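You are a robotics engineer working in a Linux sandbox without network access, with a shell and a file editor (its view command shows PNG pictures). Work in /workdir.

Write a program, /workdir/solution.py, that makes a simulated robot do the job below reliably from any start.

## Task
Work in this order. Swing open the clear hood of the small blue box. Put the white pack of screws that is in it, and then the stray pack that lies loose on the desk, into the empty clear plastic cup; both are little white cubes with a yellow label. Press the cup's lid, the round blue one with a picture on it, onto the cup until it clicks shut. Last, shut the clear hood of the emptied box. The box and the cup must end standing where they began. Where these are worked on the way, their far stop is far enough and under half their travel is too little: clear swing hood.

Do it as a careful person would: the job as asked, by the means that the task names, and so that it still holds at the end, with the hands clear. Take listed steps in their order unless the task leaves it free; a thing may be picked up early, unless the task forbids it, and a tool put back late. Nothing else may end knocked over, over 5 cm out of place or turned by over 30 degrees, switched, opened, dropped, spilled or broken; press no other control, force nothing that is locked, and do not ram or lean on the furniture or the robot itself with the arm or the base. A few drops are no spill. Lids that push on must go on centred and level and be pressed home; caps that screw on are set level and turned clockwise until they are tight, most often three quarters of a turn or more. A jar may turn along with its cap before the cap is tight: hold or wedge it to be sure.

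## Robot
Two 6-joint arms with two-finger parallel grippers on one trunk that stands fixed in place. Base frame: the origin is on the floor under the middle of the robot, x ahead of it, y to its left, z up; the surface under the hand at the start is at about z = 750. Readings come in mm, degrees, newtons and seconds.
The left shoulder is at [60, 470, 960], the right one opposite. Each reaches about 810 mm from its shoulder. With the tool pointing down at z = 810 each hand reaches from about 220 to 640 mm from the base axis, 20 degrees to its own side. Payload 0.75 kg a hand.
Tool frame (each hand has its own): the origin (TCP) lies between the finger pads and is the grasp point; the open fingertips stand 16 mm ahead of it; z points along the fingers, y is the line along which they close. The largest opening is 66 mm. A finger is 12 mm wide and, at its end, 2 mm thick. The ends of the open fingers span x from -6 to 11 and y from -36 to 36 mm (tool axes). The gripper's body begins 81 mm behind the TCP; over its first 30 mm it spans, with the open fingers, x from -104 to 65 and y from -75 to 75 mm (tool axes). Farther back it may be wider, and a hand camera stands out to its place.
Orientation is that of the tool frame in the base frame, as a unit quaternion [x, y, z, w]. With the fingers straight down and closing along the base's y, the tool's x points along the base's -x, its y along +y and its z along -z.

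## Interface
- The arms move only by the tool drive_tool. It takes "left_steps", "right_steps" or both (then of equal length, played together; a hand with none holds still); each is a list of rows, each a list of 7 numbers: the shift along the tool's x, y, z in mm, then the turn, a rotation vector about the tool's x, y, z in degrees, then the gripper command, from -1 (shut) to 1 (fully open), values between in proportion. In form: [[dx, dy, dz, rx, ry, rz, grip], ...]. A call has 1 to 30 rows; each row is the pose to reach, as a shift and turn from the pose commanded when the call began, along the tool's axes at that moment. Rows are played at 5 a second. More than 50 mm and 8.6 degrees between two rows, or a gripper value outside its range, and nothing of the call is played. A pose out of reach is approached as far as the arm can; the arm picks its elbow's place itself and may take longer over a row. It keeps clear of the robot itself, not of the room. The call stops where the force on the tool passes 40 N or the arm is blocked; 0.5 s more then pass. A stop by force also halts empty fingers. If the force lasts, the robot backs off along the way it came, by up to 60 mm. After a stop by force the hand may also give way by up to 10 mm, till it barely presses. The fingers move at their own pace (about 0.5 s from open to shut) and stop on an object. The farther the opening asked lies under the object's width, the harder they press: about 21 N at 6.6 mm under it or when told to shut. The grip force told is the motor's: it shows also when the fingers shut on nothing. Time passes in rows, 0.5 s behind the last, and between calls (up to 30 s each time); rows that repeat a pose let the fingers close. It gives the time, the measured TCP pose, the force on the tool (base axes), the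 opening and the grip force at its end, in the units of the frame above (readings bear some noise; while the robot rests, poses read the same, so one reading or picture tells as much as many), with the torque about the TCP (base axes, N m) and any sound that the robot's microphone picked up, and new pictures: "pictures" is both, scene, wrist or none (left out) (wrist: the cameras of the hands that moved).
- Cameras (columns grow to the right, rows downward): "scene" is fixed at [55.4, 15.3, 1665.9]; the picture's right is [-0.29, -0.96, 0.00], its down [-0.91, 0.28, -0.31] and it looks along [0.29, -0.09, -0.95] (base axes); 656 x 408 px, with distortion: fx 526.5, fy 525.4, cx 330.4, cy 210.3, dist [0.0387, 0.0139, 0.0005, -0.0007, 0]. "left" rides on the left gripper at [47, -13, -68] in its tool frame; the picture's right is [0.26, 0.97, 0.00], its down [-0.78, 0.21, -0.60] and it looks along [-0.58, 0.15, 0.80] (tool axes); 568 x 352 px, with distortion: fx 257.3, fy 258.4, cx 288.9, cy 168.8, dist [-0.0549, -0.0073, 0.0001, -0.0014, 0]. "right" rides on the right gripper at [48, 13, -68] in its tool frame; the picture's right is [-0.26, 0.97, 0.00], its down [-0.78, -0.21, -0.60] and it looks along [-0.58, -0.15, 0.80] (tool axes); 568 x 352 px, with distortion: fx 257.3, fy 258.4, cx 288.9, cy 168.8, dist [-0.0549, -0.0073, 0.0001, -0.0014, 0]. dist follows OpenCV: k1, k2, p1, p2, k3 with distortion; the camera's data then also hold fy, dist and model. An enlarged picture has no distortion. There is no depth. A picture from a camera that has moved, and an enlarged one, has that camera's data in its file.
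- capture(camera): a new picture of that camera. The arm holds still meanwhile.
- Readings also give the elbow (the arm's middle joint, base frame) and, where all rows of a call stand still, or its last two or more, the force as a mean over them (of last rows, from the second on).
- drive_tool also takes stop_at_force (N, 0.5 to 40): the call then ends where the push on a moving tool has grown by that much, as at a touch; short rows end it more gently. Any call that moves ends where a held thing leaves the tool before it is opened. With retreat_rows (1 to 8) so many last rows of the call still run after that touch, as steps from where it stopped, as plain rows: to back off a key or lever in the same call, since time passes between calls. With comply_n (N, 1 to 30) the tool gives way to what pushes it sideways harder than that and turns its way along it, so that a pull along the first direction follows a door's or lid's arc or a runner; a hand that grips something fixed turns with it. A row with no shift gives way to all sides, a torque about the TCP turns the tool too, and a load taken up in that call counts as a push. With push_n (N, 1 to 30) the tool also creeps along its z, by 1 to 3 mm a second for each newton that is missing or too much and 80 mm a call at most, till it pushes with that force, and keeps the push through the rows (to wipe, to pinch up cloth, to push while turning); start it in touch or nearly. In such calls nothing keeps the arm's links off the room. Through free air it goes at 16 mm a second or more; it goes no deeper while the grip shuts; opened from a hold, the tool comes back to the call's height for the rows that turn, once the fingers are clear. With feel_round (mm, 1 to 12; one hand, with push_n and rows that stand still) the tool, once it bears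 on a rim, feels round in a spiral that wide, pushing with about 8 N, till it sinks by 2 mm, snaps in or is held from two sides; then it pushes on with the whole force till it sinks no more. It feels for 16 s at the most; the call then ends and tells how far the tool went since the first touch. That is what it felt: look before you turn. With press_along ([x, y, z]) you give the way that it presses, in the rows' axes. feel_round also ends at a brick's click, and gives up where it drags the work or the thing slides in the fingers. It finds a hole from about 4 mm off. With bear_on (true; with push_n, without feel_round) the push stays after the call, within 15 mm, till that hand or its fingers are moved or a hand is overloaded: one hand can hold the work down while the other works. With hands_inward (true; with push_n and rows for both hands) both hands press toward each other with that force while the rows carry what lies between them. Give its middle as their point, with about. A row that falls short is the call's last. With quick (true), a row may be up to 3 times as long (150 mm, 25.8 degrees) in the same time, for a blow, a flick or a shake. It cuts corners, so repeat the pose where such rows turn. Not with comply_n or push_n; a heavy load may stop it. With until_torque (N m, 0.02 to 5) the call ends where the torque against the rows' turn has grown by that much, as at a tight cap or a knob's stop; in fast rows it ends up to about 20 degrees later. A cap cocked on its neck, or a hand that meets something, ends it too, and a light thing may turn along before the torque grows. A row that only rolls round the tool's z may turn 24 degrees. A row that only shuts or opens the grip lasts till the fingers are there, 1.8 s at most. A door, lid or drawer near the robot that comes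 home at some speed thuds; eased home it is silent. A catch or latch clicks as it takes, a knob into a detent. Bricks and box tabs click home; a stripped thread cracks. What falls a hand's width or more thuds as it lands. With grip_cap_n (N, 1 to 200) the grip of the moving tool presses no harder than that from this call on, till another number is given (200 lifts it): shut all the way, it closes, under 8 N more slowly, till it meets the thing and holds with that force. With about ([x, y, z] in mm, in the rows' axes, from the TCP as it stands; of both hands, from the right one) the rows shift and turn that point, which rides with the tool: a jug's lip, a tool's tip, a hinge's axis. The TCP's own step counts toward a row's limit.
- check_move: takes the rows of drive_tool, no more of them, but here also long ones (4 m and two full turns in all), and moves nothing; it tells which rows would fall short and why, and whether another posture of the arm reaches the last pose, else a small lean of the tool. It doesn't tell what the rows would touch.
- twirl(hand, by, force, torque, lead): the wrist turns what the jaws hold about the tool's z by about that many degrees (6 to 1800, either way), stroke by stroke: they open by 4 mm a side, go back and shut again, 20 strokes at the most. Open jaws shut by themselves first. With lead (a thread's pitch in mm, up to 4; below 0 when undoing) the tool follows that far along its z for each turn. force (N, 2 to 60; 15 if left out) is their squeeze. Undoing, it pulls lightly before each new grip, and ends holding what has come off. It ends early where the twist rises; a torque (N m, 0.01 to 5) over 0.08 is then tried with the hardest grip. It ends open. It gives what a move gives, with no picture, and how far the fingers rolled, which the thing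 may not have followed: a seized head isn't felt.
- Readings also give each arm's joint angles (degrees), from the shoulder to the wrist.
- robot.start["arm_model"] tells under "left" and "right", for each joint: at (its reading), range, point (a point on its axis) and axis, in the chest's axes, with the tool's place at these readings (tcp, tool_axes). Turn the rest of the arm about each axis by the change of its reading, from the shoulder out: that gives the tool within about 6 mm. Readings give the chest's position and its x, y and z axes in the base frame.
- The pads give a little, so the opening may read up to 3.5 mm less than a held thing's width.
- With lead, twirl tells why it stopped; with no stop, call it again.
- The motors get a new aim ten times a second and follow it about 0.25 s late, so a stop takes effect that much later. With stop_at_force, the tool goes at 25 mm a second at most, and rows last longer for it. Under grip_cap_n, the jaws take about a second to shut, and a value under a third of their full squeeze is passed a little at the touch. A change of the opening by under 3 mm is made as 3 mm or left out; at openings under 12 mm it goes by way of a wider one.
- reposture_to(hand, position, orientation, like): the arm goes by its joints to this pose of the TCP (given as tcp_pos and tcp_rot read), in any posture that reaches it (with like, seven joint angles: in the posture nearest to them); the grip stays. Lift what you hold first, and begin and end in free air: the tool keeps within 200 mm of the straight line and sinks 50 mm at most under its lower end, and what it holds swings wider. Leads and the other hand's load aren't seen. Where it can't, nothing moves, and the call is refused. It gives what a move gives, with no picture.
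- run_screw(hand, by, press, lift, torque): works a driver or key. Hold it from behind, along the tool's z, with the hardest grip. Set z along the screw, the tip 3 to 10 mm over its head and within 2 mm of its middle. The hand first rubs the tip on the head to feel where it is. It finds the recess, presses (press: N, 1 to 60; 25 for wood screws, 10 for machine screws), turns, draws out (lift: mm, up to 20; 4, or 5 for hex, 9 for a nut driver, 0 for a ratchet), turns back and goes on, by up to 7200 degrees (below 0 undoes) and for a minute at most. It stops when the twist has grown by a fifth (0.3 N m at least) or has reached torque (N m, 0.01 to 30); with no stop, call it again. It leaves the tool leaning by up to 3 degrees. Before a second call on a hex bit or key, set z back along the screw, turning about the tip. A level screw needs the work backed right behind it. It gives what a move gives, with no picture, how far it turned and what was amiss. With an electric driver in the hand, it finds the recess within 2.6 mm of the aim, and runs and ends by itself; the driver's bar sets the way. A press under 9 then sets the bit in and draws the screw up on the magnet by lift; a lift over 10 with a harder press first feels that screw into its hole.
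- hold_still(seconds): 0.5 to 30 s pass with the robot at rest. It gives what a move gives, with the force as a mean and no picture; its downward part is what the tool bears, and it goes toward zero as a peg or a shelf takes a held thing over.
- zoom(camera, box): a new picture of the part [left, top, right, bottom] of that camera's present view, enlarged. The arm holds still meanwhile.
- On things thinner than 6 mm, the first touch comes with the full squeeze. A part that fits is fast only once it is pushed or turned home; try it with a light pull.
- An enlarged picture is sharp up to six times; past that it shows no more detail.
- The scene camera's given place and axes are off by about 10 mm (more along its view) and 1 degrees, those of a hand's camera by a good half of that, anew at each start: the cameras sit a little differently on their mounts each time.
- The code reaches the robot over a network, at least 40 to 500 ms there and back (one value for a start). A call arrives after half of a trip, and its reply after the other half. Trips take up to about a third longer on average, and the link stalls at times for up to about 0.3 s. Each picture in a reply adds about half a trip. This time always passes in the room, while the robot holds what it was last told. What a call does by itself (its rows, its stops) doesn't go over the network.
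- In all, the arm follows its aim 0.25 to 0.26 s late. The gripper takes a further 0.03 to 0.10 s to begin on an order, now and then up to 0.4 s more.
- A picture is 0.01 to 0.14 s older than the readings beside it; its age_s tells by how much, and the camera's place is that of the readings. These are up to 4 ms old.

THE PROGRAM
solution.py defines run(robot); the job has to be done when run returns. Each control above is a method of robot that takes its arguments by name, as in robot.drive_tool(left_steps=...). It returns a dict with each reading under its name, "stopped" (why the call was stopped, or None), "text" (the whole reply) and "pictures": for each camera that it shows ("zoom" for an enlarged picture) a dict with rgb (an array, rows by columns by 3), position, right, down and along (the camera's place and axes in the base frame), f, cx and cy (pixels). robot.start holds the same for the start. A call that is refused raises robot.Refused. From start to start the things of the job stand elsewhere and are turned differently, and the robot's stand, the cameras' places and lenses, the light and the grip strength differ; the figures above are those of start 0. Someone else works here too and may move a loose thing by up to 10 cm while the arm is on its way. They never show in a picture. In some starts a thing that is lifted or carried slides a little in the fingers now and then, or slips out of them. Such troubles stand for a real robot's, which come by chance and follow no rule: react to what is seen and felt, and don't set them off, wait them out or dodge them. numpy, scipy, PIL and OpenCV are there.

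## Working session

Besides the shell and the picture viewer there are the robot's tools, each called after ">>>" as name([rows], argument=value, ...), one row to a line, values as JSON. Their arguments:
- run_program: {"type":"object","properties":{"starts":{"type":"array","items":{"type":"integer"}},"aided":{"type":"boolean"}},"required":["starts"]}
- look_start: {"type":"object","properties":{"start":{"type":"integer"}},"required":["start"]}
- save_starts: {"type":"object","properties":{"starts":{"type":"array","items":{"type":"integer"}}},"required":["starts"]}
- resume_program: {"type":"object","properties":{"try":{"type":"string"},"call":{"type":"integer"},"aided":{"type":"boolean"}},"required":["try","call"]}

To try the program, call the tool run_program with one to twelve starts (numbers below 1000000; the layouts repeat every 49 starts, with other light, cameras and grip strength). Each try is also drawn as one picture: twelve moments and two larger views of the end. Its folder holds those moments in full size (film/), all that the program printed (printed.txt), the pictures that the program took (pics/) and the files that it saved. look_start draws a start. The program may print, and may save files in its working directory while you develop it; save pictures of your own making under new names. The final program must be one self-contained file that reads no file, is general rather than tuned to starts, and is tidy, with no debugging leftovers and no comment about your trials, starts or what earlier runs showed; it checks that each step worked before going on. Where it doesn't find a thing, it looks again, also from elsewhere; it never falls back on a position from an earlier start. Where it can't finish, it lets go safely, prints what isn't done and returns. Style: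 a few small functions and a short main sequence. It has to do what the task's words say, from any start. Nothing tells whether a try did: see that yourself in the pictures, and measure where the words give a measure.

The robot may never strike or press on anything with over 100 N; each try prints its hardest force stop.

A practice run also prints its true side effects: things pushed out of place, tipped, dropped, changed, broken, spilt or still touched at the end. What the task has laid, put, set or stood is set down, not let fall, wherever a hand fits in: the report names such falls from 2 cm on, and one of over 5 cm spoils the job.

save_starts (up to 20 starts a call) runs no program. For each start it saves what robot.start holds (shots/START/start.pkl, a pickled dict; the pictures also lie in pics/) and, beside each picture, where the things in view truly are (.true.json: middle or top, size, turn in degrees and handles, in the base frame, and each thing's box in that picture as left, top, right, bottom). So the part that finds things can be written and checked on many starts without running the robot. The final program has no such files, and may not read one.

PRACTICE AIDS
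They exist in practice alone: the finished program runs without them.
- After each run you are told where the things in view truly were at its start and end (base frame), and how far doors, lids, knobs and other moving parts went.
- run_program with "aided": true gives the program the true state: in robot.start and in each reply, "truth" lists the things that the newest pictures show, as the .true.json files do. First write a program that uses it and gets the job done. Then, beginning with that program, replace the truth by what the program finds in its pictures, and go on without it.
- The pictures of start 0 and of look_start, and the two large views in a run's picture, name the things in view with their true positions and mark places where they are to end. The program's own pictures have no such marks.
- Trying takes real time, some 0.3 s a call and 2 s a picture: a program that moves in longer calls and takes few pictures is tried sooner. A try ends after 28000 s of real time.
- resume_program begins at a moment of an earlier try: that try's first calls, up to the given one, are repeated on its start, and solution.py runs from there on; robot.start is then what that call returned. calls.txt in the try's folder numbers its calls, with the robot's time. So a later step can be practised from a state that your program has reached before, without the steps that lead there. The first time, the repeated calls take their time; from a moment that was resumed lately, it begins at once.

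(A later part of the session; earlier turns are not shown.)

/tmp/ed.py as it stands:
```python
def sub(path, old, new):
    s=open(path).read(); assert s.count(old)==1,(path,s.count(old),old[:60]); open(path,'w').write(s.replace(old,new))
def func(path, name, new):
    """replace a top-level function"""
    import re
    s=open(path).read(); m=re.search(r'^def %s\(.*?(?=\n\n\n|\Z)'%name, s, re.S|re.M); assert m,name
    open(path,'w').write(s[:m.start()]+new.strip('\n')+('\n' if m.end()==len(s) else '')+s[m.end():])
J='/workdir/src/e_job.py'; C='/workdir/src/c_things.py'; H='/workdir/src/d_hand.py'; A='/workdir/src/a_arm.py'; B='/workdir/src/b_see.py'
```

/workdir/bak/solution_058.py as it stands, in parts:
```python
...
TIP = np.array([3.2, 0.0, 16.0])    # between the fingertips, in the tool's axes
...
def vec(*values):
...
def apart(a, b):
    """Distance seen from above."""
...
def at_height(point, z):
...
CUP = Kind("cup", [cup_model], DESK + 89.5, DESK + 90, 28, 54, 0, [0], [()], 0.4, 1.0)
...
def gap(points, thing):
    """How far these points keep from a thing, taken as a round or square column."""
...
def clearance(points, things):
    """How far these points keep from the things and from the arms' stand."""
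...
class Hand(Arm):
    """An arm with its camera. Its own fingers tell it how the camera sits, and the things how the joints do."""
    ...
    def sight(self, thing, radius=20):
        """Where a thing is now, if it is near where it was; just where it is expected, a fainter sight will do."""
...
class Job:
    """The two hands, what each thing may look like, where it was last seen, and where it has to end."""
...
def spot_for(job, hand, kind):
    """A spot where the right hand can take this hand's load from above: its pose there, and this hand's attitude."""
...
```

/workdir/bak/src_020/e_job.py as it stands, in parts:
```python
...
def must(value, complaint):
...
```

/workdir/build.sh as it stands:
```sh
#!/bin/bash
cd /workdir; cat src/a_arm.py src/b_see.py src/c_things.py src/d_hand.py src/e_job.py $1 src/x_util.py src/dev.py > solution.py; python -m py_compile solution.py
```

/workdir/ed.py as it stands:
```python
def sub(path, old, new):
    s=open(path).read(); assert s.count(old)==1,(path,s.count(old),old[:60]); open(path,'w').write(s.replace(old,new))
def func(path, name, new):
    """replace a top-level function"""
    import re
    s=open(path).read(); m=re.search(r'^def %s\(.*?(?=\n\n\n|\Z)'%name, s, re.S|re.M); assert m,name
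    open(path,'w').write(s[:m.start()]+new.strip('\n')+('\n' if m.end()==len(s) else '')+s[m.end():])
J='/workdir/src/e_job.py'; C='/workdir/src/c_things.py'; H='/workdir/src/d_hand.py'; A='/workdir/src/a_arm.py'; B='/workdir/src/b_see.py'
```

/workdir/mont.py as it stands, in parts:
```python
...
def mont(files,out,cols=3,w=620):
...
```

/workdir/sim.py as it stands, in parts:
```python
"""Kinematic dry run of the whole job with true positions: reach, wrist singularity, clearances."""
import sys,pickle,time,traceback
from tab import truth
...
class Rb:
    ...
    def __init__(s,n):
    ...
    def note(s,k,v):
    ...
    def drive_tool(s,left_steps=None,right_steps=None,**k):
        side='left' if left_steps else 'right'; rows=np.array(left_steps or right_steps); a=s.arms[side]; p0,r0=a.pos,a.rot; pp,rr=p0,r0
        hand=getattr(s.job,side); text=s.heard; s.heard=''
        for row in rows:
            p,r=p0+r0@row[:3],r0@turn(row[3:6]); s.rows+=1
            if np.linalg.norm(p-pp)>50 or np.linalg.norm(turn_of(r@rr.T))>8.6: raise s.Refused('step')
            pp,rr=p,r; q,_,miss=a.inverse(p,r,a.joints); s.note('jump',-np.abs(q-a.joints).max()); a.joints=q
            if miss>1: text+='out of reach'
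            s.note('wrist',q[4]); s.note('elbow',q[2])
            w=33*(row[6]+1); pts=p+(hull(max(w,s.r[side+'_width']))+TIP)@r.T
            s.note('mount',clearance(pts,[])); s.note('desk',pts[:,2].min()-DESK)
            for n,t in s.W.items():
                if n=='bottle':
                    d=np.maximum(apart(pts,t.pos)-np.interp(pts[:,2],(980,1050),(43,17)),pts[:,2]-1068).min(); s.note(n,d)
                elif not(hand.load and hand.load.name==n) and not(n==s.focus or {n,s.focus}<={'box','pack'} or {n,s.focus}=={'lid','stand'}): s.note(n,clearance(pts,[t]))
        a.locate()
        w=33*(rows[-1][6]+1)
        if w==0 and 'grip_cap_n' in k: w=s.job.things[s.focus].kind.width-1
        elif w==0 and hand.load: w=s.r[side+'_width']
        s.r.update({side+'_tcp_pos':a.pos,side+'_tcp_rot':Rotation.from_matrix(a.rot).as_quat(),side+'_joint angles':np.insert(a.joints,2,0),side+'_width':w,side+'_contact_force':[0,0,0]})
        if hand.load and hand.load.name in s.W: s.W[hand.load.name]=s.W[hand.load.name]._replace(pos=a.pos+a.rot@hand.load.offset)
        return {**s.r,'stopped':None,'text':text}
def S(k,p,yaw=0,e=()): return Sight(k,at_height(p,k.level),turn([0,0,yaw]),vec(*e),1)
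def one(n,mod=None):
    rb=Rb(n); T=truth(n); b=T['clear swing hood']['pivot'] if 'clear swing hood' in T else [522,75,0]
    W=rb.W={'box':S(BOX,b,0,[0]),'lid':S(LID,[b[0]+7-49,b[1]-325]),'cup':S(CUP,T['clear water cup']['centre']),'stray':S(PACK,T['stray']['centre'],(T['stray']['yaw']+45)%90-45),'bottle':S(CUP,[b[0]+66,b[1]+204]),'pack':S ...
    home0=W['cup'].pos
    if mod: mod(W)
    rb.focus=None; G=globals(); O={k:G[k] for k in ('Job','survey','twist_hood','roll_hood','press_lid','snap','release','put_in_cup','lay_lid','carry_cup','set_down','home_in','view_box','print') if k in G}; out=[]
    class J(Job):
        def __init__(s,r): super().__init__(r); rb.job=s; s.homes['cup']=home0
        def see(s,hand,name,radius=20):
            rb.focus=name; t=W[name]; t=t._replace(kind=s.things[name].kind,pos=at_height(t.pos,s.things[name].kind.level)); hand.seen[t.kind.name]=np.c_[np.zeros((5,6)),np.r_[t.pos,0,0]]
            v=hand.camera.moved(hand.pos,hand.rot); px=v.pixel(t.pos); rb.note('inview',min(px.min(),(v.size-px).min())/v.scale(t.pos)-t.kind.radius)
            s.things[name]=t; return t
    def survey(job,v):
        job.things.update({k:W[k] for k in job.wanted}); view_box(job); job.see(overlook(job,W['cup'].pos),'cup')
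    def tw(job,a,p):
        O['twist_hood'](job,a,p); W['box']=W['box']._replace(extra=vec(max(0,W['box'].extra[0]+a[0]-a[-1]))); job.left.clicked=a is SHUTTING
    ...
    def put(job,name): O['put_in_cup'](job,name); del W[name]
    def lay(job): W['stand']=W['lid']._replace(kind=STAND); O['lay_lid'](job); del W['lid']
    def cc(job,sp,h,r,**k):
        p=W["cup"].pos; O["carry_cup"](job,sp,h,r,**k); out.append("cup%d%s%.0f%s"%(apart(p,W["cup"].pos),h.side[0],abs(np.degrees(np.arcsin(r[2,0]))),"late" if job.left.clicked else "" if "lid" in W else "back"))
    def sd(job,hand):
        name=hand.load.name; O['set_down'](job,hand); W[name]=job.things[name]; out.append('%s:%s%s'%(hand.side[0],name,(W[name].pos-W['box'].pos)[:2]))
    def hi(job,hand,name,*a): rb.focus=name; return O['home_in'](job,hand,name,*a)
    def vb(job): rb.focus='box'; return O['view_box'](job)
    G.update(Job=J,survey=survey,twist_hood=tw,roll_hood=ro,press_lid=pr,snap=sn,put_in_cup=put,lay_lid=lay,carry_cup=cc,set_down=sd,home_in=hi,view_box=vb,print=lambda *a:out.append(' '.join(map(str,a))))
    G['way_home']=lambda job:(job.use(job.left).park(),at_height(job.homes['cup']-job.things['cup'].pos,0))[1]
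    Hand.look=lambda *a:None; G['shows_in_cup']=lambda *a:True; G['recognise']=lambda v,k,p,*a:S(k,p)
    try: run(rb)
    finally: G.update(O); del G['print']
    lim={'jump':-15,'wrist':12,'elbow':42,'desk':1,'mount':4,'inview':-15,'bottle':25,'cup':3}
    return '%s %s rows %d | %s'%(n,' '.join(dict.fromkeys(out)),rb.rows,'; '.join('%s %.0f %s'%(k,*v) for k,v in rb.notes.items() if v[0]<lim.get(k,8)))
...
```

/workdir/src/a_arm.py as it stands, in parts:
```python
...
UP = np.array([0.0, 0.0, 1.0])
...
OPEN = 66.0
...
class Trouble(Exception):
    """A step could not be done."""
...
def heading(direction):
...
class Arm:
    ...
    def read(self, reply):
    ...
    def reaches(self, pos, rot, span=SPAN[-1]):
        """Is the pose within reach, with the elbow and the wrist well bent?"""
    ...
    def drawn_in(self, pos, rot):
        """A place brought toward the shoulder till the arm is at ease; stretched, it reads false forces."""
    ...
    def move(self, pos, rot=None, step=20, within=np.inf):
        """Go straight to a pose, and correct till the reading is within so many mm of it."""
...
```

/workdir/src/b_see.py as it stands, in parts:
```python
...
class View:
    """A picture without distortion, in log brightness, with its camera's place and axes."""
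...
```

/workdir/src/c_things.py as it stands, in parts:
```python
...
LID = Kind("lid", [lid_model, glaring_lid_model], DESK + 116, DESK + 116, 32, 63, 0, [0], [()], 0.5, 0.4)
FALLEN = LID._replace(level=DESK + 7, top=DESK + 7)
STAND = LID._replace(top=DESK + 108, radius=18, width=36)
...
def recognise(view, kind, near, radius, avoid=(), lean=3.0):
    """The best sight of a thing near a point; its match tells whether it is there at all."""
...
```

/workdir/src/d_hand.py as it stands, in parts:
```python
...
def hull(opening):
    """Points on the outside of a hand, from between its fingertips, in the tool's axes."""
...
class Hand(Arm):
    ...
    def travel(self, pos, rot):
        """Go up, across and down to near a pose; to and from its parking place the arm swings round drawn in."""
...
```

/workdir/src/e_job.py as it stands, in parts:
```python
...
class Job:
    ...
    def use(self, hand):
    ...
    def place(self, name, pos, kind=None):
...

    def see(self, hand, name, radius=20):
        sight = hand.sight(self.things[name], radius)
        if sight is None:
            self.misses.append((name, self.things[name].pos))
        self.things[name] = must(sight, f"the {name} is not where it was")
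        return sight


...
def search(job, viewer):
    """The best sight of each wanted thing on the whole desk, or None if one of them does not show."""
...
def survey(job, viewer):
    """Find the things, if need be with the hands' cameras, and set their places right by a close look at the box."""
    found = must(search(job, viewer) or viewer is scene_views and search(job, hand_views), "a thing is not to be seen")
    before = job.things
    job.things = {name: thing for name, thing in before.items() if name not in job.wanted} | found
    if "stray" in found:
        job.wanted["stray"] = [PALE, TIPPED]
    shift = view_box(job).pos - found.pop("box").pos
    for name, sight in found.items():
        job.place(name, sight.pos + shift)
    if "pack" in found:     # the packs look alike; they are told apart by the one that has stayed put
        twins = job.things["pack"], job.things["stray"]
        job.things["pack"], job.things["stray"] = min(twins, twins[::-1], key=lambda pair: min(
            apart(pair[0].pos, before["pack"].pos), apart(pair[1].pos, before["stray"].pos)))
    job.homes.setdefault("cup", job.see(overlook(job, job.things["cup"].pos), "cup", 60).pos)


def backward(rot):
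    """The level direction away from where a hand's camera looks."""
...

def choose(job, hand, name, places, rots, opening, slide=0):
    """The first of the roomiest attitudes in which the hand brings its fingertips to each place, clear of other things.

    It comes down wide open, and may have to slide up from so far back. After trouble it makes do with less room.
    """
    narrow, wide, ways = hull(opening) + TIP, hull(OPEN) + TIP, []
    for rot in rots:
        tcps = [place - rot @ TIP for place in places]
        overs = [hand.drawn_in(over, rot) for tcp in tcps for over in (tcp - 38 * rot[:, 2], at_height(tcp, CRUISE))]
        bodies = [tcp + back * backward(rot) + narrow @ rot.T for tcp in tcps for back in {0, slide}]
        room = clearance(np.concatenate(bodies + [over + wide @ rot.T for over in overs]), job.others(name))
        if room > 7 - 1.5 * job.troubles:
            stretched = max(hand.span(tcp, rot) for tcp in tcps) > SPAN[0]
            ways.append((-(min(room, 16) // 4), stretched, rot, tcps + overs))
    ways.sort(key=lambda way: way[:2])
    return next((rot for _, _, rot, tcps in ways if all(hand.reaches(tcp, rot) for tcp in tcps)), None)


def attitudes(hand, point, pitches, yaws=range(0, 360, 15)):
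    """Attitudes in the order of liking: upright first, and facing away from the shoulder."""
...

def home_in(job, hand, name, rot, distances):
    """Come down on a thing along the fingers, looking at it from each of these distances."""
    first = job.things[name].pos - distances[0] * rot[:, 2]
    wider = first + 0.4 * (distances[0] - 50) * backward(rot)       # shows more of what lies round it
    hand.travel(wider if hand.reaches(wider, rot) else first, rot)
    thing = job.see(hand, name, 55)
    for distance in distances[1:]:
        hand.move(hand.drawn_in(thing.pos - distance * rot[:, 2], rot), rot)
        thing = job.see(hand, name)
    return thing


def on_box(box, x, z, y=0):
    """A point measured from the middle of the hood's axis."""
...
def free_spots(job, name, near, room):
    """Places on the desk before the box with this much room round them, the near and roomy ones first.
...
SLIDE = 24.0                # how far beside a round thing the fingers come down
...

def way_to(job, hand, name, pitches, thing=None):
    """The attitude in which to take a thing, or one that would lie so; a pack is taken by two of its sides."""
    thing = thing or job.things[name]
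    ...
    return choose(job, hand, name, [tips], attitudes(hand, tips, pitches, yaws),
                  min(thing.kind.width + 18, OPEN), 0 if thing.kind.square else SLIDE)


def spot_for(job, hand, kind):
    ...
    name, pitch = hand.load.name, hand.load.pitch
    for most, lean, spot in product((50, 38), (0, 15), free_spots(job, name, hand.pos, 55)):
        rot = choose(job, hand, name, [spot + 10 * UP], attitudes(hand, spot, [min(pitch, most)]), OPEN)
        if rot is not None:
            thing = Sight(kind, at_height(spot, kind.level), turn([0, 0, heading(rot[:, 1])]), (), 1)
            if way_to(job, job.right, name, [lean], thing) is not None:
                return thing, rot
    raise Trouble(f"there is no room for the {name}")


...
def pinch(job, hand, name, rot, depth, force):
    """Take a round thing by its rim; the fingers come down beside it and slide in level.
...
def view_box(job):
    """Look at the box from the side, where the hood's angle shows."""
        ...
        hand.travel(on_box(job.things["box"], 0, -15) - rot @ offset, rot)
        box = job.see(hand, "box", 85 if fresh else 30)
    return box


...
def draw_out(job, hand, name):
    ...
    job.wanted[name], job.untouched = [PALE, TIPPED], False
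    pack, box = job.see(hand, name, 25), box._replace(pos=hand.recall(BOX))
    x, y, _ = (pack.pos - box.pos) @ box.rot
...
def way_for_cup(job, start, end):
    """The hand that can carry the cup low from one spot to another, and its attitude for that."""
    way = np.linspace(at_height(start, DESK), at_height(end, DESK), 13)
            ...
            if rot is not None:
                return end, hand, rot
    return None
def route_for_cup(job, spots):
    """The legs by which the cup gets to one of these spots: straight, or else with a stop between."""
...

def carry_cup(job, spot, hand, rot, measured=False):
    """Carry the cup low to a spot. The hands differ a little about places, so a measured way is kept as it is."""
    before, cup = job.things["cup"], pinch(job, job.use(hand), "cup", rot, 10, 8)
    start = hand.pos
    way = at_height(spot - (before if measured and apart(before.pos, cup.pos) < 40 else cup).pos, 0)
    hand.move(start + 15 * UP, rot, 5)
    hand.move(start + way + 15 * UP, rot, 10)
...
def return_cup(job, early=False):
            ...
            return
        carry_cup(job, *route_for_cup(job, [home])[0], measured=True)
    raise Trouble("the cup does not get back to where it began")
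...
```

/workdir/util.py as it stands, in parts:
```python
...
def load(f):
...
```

```bash
cd /workdir && cat > t41.py <<'EOF'
def log(*a): pass
for f in ('a_arm','b_see','c_things','d_hand'): exec(open(f'/workdir/src/{f}.py').read())
import json
from PIL import Image
np.set_printoptions(precision=1,suppress=True)
pos=vec(410.1,-128.1,801.5); rot=Rotation.from_quat([-0.275,0.942,-0.072,-0.177]).as_matrix()
print('yaw',heading(-rot[:,0]),'pitch',-np.degrees(np.arcsin(rot[2,0])))
lid=Sight(LID,vec(480,-200,866),np.eye(3),(),1)
print('lid in tool',(lid.pos-pos)@rot)
for d in ([0,0,0],[0,0,-25]):
    P=pos+d+(hull(66)+TIP)@rot.T; g=[gap(p[None],lid) for p in P]; i=np.argmin(g); print(d,min(g),(hull(66)+TIP)[i])
def pic(n):
    j=json.load(open(f'runs/061_start1263/pics/{n}.json')); j['rgb']=np.array(Image.open(f'runs/061_start1263/pics/{n}.png').convert('RGB')); return View(j)
for k,near in ((LID,(480,-200)),(PACK,(434,-133)),(BOX,(522,125)),(CUP,(398,132))):
    s=max((recognise(pic('%03d_zoom'%n),k,vec(*near,0),50,lean=.7) for n in range(11,19)),key=lambda s:s.match); print(k.name,s.pos,s.match)
EOF
python t41.py; python - <<'EOF'
import cv2,glob
F=sorted(glob.glob('/workdir/runs/062_start1263/pics/*.png'));print(F)
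from sys import path; path.insert(0,'/workdir')
from mont import mont
s=cv2.imread([f for f in F if 'scene' in f][-1]); r=cv2.imread([f for f in F if 'right' in f][-1])
mont([cv2.resize(s[220:408,200:500],(600,376),interpolation=cv2.INTER_CUBIC),cv2.resize(r,(600,376))],'/workdir/v/a.png',2,600)
EOF
```

```text
yaw 32.09004491628883 pitch -21.916433032493682
lid in tool [   4.6 -100.8  -63.6]
[0, 0, 0] 8.60342750689847 [-13. -75. -81.]
[0, 0, -25] -4.985530255809021 [ 13. -75. -81.]
lid [ 484.  -198.8  867.7] 0.7971924365282524
pack [ 438.9 -131.2  772.8] 0.8753033966391592
box [530.3 125.9 759.3] 0.6568996475008547
cup [406.9 134.7 840.6] 0.6944905409370832
['/workdir/runs/062_start1263/pics/190_scene.png', '/workdir/runs/062_start1263/pics/191_right.png']
```

View /workdir/v/a.png

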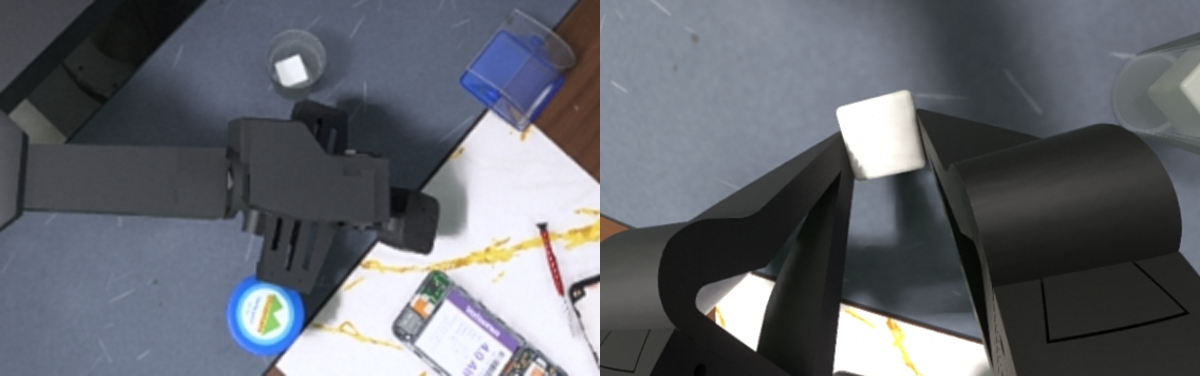

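```bash
cd /workdir; sed -n '70,100p' sim.py; cat simm.py | head -30; grep -h "TRUE err" runs/0{53,55,56,57,60}*/log.txt | head -2; python - <<'EOF'
import re,glob,numpy as np
np.set_printoptions(precision=1,suppress=True)
R=[]
for f in sorted(glob.glob('/workdir/runs/0[56]*/log.txt')):
    L=open(f).read().split('\n'); E={'left':[], 'right':[]}
    for a,b in zip(L,L[1:]):
        m=re.search(r'(left|right) sight (\w+)',a); e=re.search(r'TRUE err \[\s*(-?[\d.]+)\s+(-?[\d.]+)',b)
        if m and e and '->' in b: E[m[1]].append((m[2],float(e[1]),float(e[2])))
    lb=[e[1:] for e in E['left'] if e[0]=='box']; rp=[e[1:] for e in E['right'] if e[0] in('pack',)]; lp=[e[1:] for e in E['left'] if e[0]=='cup']
    if len(lb)>2 and len(rp)>3: R.append([*lb[1],*rp[2],*np.std(np.array(rp)[2:],0),*np.std(lb[1:],0)])
R=np.array(R); print(len(R),'sd',R.std(0)[:4],'mean',R.mean(0)); d=np.hypot(*(R[:,:2]-R[:,2:4]).T); print(np.percentile(d,[10,50,90,100]))
EOF
```

```text
    G['way_home']=lambda job:(job.use(job.left).park(),at_height(job.homes['cup']-job.things['cup'].pos,0))[1]
    Hand.look=lambda *a:None; G['shows_in_cup']=lambda *a:True; G['recognise']=lambda v,k,p,*a:S(k,p)
    try: run(rb)
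    finally: G.update(O); del G['print']
    lim={'jump':-15,'wrist':12,'elbow':42,'desk':1,'mount':4,'inview':-15,'bottle':25,'cup':3}
    return '%s %s rows %d | %s'%(n,' '.join(dict.fromkeys(out)),rb.rows,'; '.join('%s %.0f %s'%(k,*v) for k,v in rb.notes.items() if v[0]<lim.get(k,8)))
if __name__=='__main__':
    for n in [int(a) for a in sys.argv[1:]] or [s for s in range(49) if s!=5]: print(one(n),flush=True)
"""dry run with a thing moved: python simm.py seed0 seed1 [layouts]"""
from sim import *
import sim
from multiprocessing import Pool
def mk(n,seed,info):
    rng=np.random.default_rng(seed*100+n+7777)
    def mod(W):
        k=['cup','stray'][seed%2]
        for _ in range(99):
            a=rng.uniform(0,6.28); p=W[k].pos+rng.uniform(50,100)*vec(np.cos(a),np.sin(a),0)
            if p[0]>215 and p[0]<W['box'].pos[0]+60 and all(apart(p,t.pos)>W[k].kind.radius+(20 if o=='lid' else t.kind.radius)+12 for o,t in W.items() if o not in (k,'pack')): break
        W[k]=W[k]._replace(pos=p,rot=turn([0,0,rng.uniform(-45,45)])); info.append('%s%s box%s'%(k,p[:2],W['box'].pos[:2]))
    return mod
def f(a):
    n,seed=a; info=[]
    try: r=sim.one(n,mk(n,seed,info))
    except Exception as e: r='%d crash %r'%(n,e)
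    return '%d: %s %s'%(seed,info[0],r)
if __name__=='__main__':
    L=[int(a) for a in sys.argv[3:]] or [s for s in range(49) if s!=5]
    with Pool(2) as p:
        for r in p.imap(f,[(n,s) for s in range(int(sys.argv[1]),int(sys.argv[2])) for n in L]): print(r,flush=True)
[15] survey box 758.0 [531.1  91.  759.6] [13.3 13.4 14.  15.8 59.1 59.2] TRUE err [ 9.1 16. ] -0.0
[15] survey lid 866.0 [ 490.8 -240.9  868.3] [17.8 20.2 21.  23.9 42.  83. ] TRUE err [10.8  9.1] 
60 sd [6.2 8.  6.5 5.5] mean [ 2.4 -2.3 -1.9 -1.4  1.6  1.4  1.9  2. ]
[ 5.7 11.6 21.3 32.9]
```

```bash
cd /workdir && cp -r src bak/src_061
python - <<'EOF'
s=open('sim.py').read()
def rep(a,b):
    global s
    assert a in s,a
    s=s.replace(a,b)
rep("import sys,pickle,time,traceback","import sys,os,pickle,time,traceback")
rep("f'/workdir/src/{f}.py'","f'/workdir/{os.environ.get(\"SRC\",\"src\")}/{f}.py'")
rep("pts=p+(hull(max(w,s.r[side+'_width']))+TIP)@r.T\n            s.note('mount',clearance(pts,[]));","pts=p+(hull(max(w,s.r[side+'_width']))+TIP)@r.T\n            s.note('mount',clearance(pts,[])); pts=pts-s.E[side];")
rep("s.note(n,clearance(pts,[t]))","s.note(n,gap(pts,t))")
rep("pos=a.pos+a.rot@hand.load.offset)","pos=a.pos+a.rot@hand.load.offset-s.E[side])")
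rep("def one(n,mod=None):\n    rb=Rb(n);","def one(n,mod=None,seed=0):\n    rb=Rb(n); rng=np.random.default_rng(seed*100+n); np.random.seed(seed); N=lambda sd:vec(*rng.normal(0,sd,2),0); rb.E={k:N(7) for k in ('left','right','scene')};")
a=s.index("        def see(s,hand,name,radius=20):"); b=s.index("    def tw(job,a,p):")
s=s[:a]+'''    def sight(hand,thing,radius=20):
        name=next((k for k,t in rb.job.things.items() if t is thing),None) or ('cup' if thing.kind is CUP else rb.focus); rb.focus=name; t=W[name]
        t=t._replace(kind=thing.kind,pos=at_height(t.pos+rb.E[hand.side]+N(.7),thing.kind.level)); hand.seen[t.kind.name]=np.c_[np.zeros((5,6)),np.r_[t.pos,0,0]]
        return t if apart(t.pos,thing.pos)<radius+3 else None
    Hand.sight=sight
    def se(job,v): return {k:W[k]._replace(pos=W[k].pos+rb.E['scene']+N(2),kind=job.things[k].kind if k in job.things else W[k].kind) for k in job.wanted}
'''+s[b:]
rep("def __init__(s,r): super().__init__(r); rb.job=s; s.homes['cup']=home0","def __init__(s,r): super().__init__(r); rb.job=s")
rep("'Job','survey',","'Job','search',"); rep("survey=survey,","search=se,")
rep("W[name]=job.things[name];","W[name]=job.things[name]._replace(pos=job.things[name].pos-rb.E[hand.side]);")
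rep("def cc(job,sp,h,r,**k):","def cc(job,sp,h,r,**k):")
rep("at_height(job.homes['cup']-job.things['cup'].pos,0)","at_height(home0-W['cup'].pos,0)")
a=s.index("    lim={")
s=s[:a]+'''    return n,seed,list(dict.fromkeys(out)),rb.rows,rb.notes
def f(a):
    try: return one(a[0],None,a[1])
    except Exception as e: return a[0],a[1],['crash %r'%e],0,{}
if __name__=='__main__':
    from multiprocessing import Pool
    L=[int(a) for a in sys.argv[4:]] or [s for s in range(49) if s!=5]
    with Pool(2) as p: R=p.map(f,[(n,s) for s in range(int(sys.argv[2]),int(sys.argv[3])) for n in L],1)
    pickle.dump(R,open(sys.argv[1],'wb'))
'''
open('simf.py','w').write(s)
open('simr.py','w').write('''import sys,pickle,numpy as np,collections as C
for f in sys.argv[1:]:
    R=pickle.load(open(f,'rb')); print(f,len(R),'done',sum('Done.' in r[2] for r in R),'rows',int(np.mean([r[3] for r in R])),'carries',sum(o.startswith('cup') for r in R for o in r[2]),'moves',sum(o[:2] in('r:','l:') for r in R for o in r[2]))
    print(' ',C.Counter(o[:60] for r in R for o in r[2] if o.startswith(('Trouble','crash','Not'))).most_common(8))
    m=[min([(v[0],k,v[1]) for k,v in r[4].items() if k in('lid','stand','cup','stray','pack','box','bottle')] or [(99,'','')]) for r in R]
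    print('  gap <0: %d  <3: %d  <7: %d'%tuple(sum(x[0]<t for x in m) for t in (0,3,7)),' mount<0',sum(r[4].get('mount',(9,))[0]<0 for r in R),'elbow<40',sum(r[4].get('elbow',(99,))[0]<40 for r in R))
    print(' ',C.Counter((x[1],x[2]) for x in m if x[0]<3).most_common(8))
    print(' ',[(r[0],r[1],round(x[0]),x[1]) for x,r in sorted(zip(m,R),key=lambda p:p[0][0])[:10]])
''')
EOF
export OMP_NUM_THREADS=1 OPENBLAS_NUM_THREADS=1; time SRC=bak/src_061 python simf.py v/old.pkl 0 2; python simr.py v/old.pkl
```

```text
v/old.pkl 96 done 96 rows 1495 carries 86 moves 109
  [('Trouble: there is no way to the stray', 1)]
  gap <0: 2  <3: 7  <7: 96  mount<0 0 elbow<40 19
  [(('cup', 'lay/lay_lid/ease'), 2), (('cup', 'put/put_in_cup/take_pack'), 2), (('cup', 'unbox/sd/set_down'), 1), (('cup', 'put_in_cup/unbox/draw_out'), 1), (('cup', 'shut_cup/lay/lay_lid'), 1)]
  [(7, 1, -6, 'cup'), (33, 0, -1, 'cup'), (46, 1, 1, 'cup'), (32, 1, 2, 'cup'), (20, 1, 3, 'cup'), (30, 0, 3, 'cup'), (2, 1, 3, 'cup'), (18, 1, 3, 'cup'), (27, 0, 3, 'cup'), (6, 1, 3, 'cup')]
real	4m47.928s
user	9m20.685s
sys	0m3.773s
```

```bash
cd /workdir && python - <<'EOF'
s=open('simf.py').read()
a="or {n,s.focus}=={'lid','stand'})"
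assert a in s
s=s.replace(a,"or {n,s.focus}=={'lid','stand'} or n=='cup' and s.focus=='lid' and apart(p-s.E[side],t.pos)<45)")
open('simf.py','w').write(s)

exec(open('/workdir/ed.py').read())
sub(J,'''    def see(self, hand, name, radius=20):
        sight = hand.sight(self.things[name], radius)
        if sight is None:
            self.misses.append((name, self.things[name].pos))
        self.things[name] = must(sight, f"the {name} is not where it was")
        return sight
''','''    def align(self, name, sight):
        """Each camera is a little off about places, so all things shift with the one that was seen last."""
        way = sight.pos - self.things.get(name, sight).pos
        for other, thing in self.things.items():
            self.place(other, thing.pos + way)

    def see(self, hand, name, radius=20, moved=False):
        sight = hand.sight(self.things[name], radius)
        if sight is None:
            self.misses.append((name, self.things[name].pos))
            raise Trouble(f"the {name} is not where it was")
        if not moved:
            self.align(name, sight)
        self.things[name] = sight
        return sight
''')
sub(J,'''    before = job.things
    job.things = {name''','''    job.align("box", found["box"])
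    before = job.things
    job.things = {name''')
sub(J,'''    shift = view_box(job).pos - found.pop("box").pos
    for name, sight in found.items():
        job.place(name, sight.pos + shift)
''','')
sub(J,'''            apart(pair[0].pos, before["pack"].pos), apart(pair[1].pos, before["stray"].pos)))
''','''            apart(pair[0].pos, before["pack"].pos), apart(pair[1].pos, before["stray"].pos)))
    view_box(job)
''')
sub(J,'''    """Find the things, if need be with the hands' cameras, and set their places right by a close look at the box."""''',
'''    """Find the things, if need be with the hands' cameras, and look closely at the box and the cup."""''')
sub(J,'''def choose(job, hand, name, places, rots, opening, slide=0):''','''def choose(job, hand, name, places, rots, opening, slide=0, least=7):''')
sub(J,'if room > 7 - 1.5 * job.troubles:','if room > least - 1.5 * job.troubles:')
func(J,'home_in','''def home_in(job, hand, name, rot, distances):
    """Come down on a thing along the fingers, looking at it from each of these distances."""
    expected = job.things[name].pos
    first = expected - distances[0] * rot[:, 2]
    wider = first + 0.4 * (distances[0] - 50) * backward(rot)       # shows more of what lies round it
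    hand.travel(wider if hand.reaches(wider, rot) else first, rot)
    thing = job.see(hand, name, 55)
    must(apart(thing.pos, expected) < 40 or job.troubles, f"the {name} has been moved")
    for distance in distances[1:]:
        hand.move(hand.drawn_in(thing.pos - distance * rot[:, 2], rot), rot)
        thing = job.see(hand, name)
    return thing
''')
sub(J,'def way_to(job, hand, name, pitches, thing=None):','def way_to(job, hand, name, pitches, thing=None, least=7):')
sub(J,'0 if thing.kind.square else SLIDE)','0 if thing.kind.square else SLIDE, least)')
sub(J,'''    for most, lean, spot in product((50, 38), (0, 15), free_spots(job, name, hand.pos, 55)):
        rot = choose(job, hand, name, [spot + 10 * UP], attitudes(hand, spot, [min(pitch, most)]), OPEN)''',
'''    for room, most, lean, spot in product((16, 7), (50, 38), (0, 15), free_spots(job, name, hand.pos, 55)):
        rot = choose(job, hand, name, [spot + 10 * UP], attitudes(hand, spot, [min(pitch, most)]), OPEN, least=room)''')
sub(J,'if way_to(job, job.right, name, [lean], thing) is not None:','if way_to(job, job.right, name, [lean], thing, room) is not None:')
sub(J,'box = job.see(hand, "box", 85 if fresh else 30)','box = job.see(hand, "box", 85 if fresh else 30, moved=not fresh)')
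sub(J,'pack, box = job.see(hand, name, 25), box','pack, box = job.see(hand, name, 25, moved=True), box')
sub(J,'''    """The hand that can carry the cup low from one spot to another, and its attitude for that."""''','''    """The way from one spot to another, the hand that can carry the cup low along it, and its attitude for that."""''')
sub(J,'                return end, hand, rot','                return way[-1] - way[0], hand, rot')
sub(J,'''def carry_cup(job, spot, hand, rot, measured=False):
    """Carry the cup low to a spot. The hands differ a little about places, so a measured way is kept as it is."""
    before, cup = job.things["cup"], pinch(job, job.use(hand), "cup", rot, 10, 8)
    start = hand.pos
    way = at_height(spot - (before if measured and apart(before.pos, cup.pos) < 40 else cup).pos, 0)
''','''def carry_cup(job, way, hand, rot):
    cup = pinch(job, job.use(hand), "cup", rot, 10, 8)
    start = hand.pos
''')
sub(J,'carry_cup(job, *route_for_cup(job, [home])[0], measured=True)','carry_cup(job, *route_for_cup(job, [home])[0])')
EOF
diff bak/src_061/e_job.py src/e_job.py | grep -c '^[<>]'
export OMP_NUM_THREADS=1 OPENBLAS_NUM_THREADS=1; time python simf.py v/new.pkl 0 2; python simr.py v/new.pkl
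```

```text
54
v/new.pkl 96 done 96 rows 1484 carries 81 moves 109
  [('Trouble: there is no way to the stray', 1)]
  gap <0: 2  <3: 3  <7: 4  mount<0 0 elbow<40 15
  [(('cup', 'put_in_cup/unbox/draw_out'), 2), (('cup', 'sd/set_down/travel'), 1)]
  [(10, 1, -2, 'cup'), (10, 0, -2, 'cup'), (33, 1, 2, 'cup'), (33, 0, 4, 'stray'), (46, 0, 7, 'cup'), (46, 1, 8, 'lid'), (37, 0, 9, 'lid'), (6, 0, 9, 'lid'), (37, 1, 10, 'lid'), (0, 0, 10, 'lid')]
real	5m8.933s
user	10m2.170s
sys	0m3.989s
```

```bash
cd /workdir && cat > t42.py <<'EOF'
import sys, simf
from simf import *
old=Rb.note
def note(s,k,v):
    if k in('cup','stray','lid') and v<5:
        fr=[f for f in traceback.extract_stack() if f.name not in ('note','drive_tool','send','follow','move','swing','<module>','travel')][-1]
        key=(k,fr.name,fr.lineno)
        if v<seen.get(key,(9,))[0]: seen[key]=(round(v,1),(s.W[k].pos-s.W['box'].pos)[:2],s.arms['left'].pos-s.W['box'].pos,s.arms['right'].pos-s.W['box'].pos)
    old(s,k,v)
Rb.note=note
for a in sys.argv[1:]:
    seen={}; n,sd=map(int,a.split(',')); r=one(n,None,sd); __builtins__.print(r[:3]); [__builtins__.print('  ',k,v) for k,v in seen.items()]
EOF
python t42.py 10,0 33,1 33,0; grep -n "def draw_out" src/e_job.py
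```

```text
(10, 0, ['l:pack[-130.   -0.]', 'Done.'])
   ('cup', 'draw_out', 423) (np.float64(-1.9), array([-165., -109.]), array([-57.,  -4.,  35.]), array([-192., -625.,  282.]))
   ('cup', 'draw_out', 424) (np.float64(-1.6), array([-165., -109.]), array([-51., -14.,  26.]), array([-192., -625.,  282.]))
   ('cup', 'draw_out', 426) (np.float64(-1.9), array([-165., -109.]), array([-28., -14.,  12.]), array([-192., -625.,  282.]))
(33, 1, ['cup61l0', 'l:pack[-129. -280.]', 'cup60l0late', 'Done.'])
   ('cup', 'set_down', 222) (np.float64(2.0), array([-151., -144.]), array([-156., -260.,  172.]), array([-242., -725.,  282.]))
   ('cup', 'set_down', 223) (np.float64(2.5), array([-151., -144.]), array([-153., -267.,   41.]), array([-242., -725.,  282.]))
   ('cup', 'grip', 237) (np.float64(4.7), array([-151., -144.]), array([-152., -271.,   16.]), array([-242., -725.,  282.]))
   ('stray', 'grip', 237) (np.float64(4.5), array([-205., -279.]), array([-152., -271.,   16.]), array([-242., -725.,  282.]))
   ('cup', 'release', 192) (np.float64(4.6), array([-151., -144.]), array([-152., -271.,   16.]), array([-242., -725.,  282.]))
(33, 0, ['cup54r10', 'l:pack[-130. -280.]', 'cup53r10late', 'Done.'])
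   ('stray', 'grip', 237) (np.float64(4.3), array([-205., -279.]), array([-141., -276.,   16.]), array([-242., -725.,  282.]))
407:def draw_out(job, hand, name):
```

```bash
cd /workdir && python - <<'EOF'
exec(open('/workdir/ed.py').read())
sub(J,'''    if "stray" in found:
''','''    if "lid" in found and found["lid"].kind is FALLEN and before.get("lid", found["lid"]).kind is LID:
        job.things.setdefault("stand", before["lid"]._replace(kind=STAND))
    if "stray" in found:
''')
EOF
sed -n '/^def survey/,/^def backward/p' src/e_job.py; ./build.sh
```

```text
def survey(job, viewer):
    """Find the things, if need be with the hands' cameras, and look closely at the box and the cup."""
    found = must(search(job, viewer) or viewer is scene_views and search(job, hand_views), "a thing is not to be seen")
    job.align("box", found["box"])
    before = job.things
    job.things = {name: thing for name, thing in before.items() if name not in job.wanted} | found
    if "lid" in found and found["lid"].kind is FALLEN and before.get("lid", found["lid"]).kind is LID:
        job.things.setdefault("stand", before["lid"]._replace(kind=STAND))
    if "stray" in found:
        job.wanted["stray"] = [PALE, TIPPED]
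    if "pack" in found:     # the packs look alike; they are told apart by the one that has stayed put
        twins = job.things["pack"], job.things["stray"]
        job.things["pack"], job.things["stray"] = min(twins, twins[::-1], key=lambda pair: min(
            apart(pair[0].pos, before["pack"].pos), apart(pair[1].pos, before["stray"].pos)))
    view_box(job)
    job.homes.setdefault("cup", job.see(overlook(job, job.things["cup"].pos), "cup", 60).pos)


def backward(rot):
```

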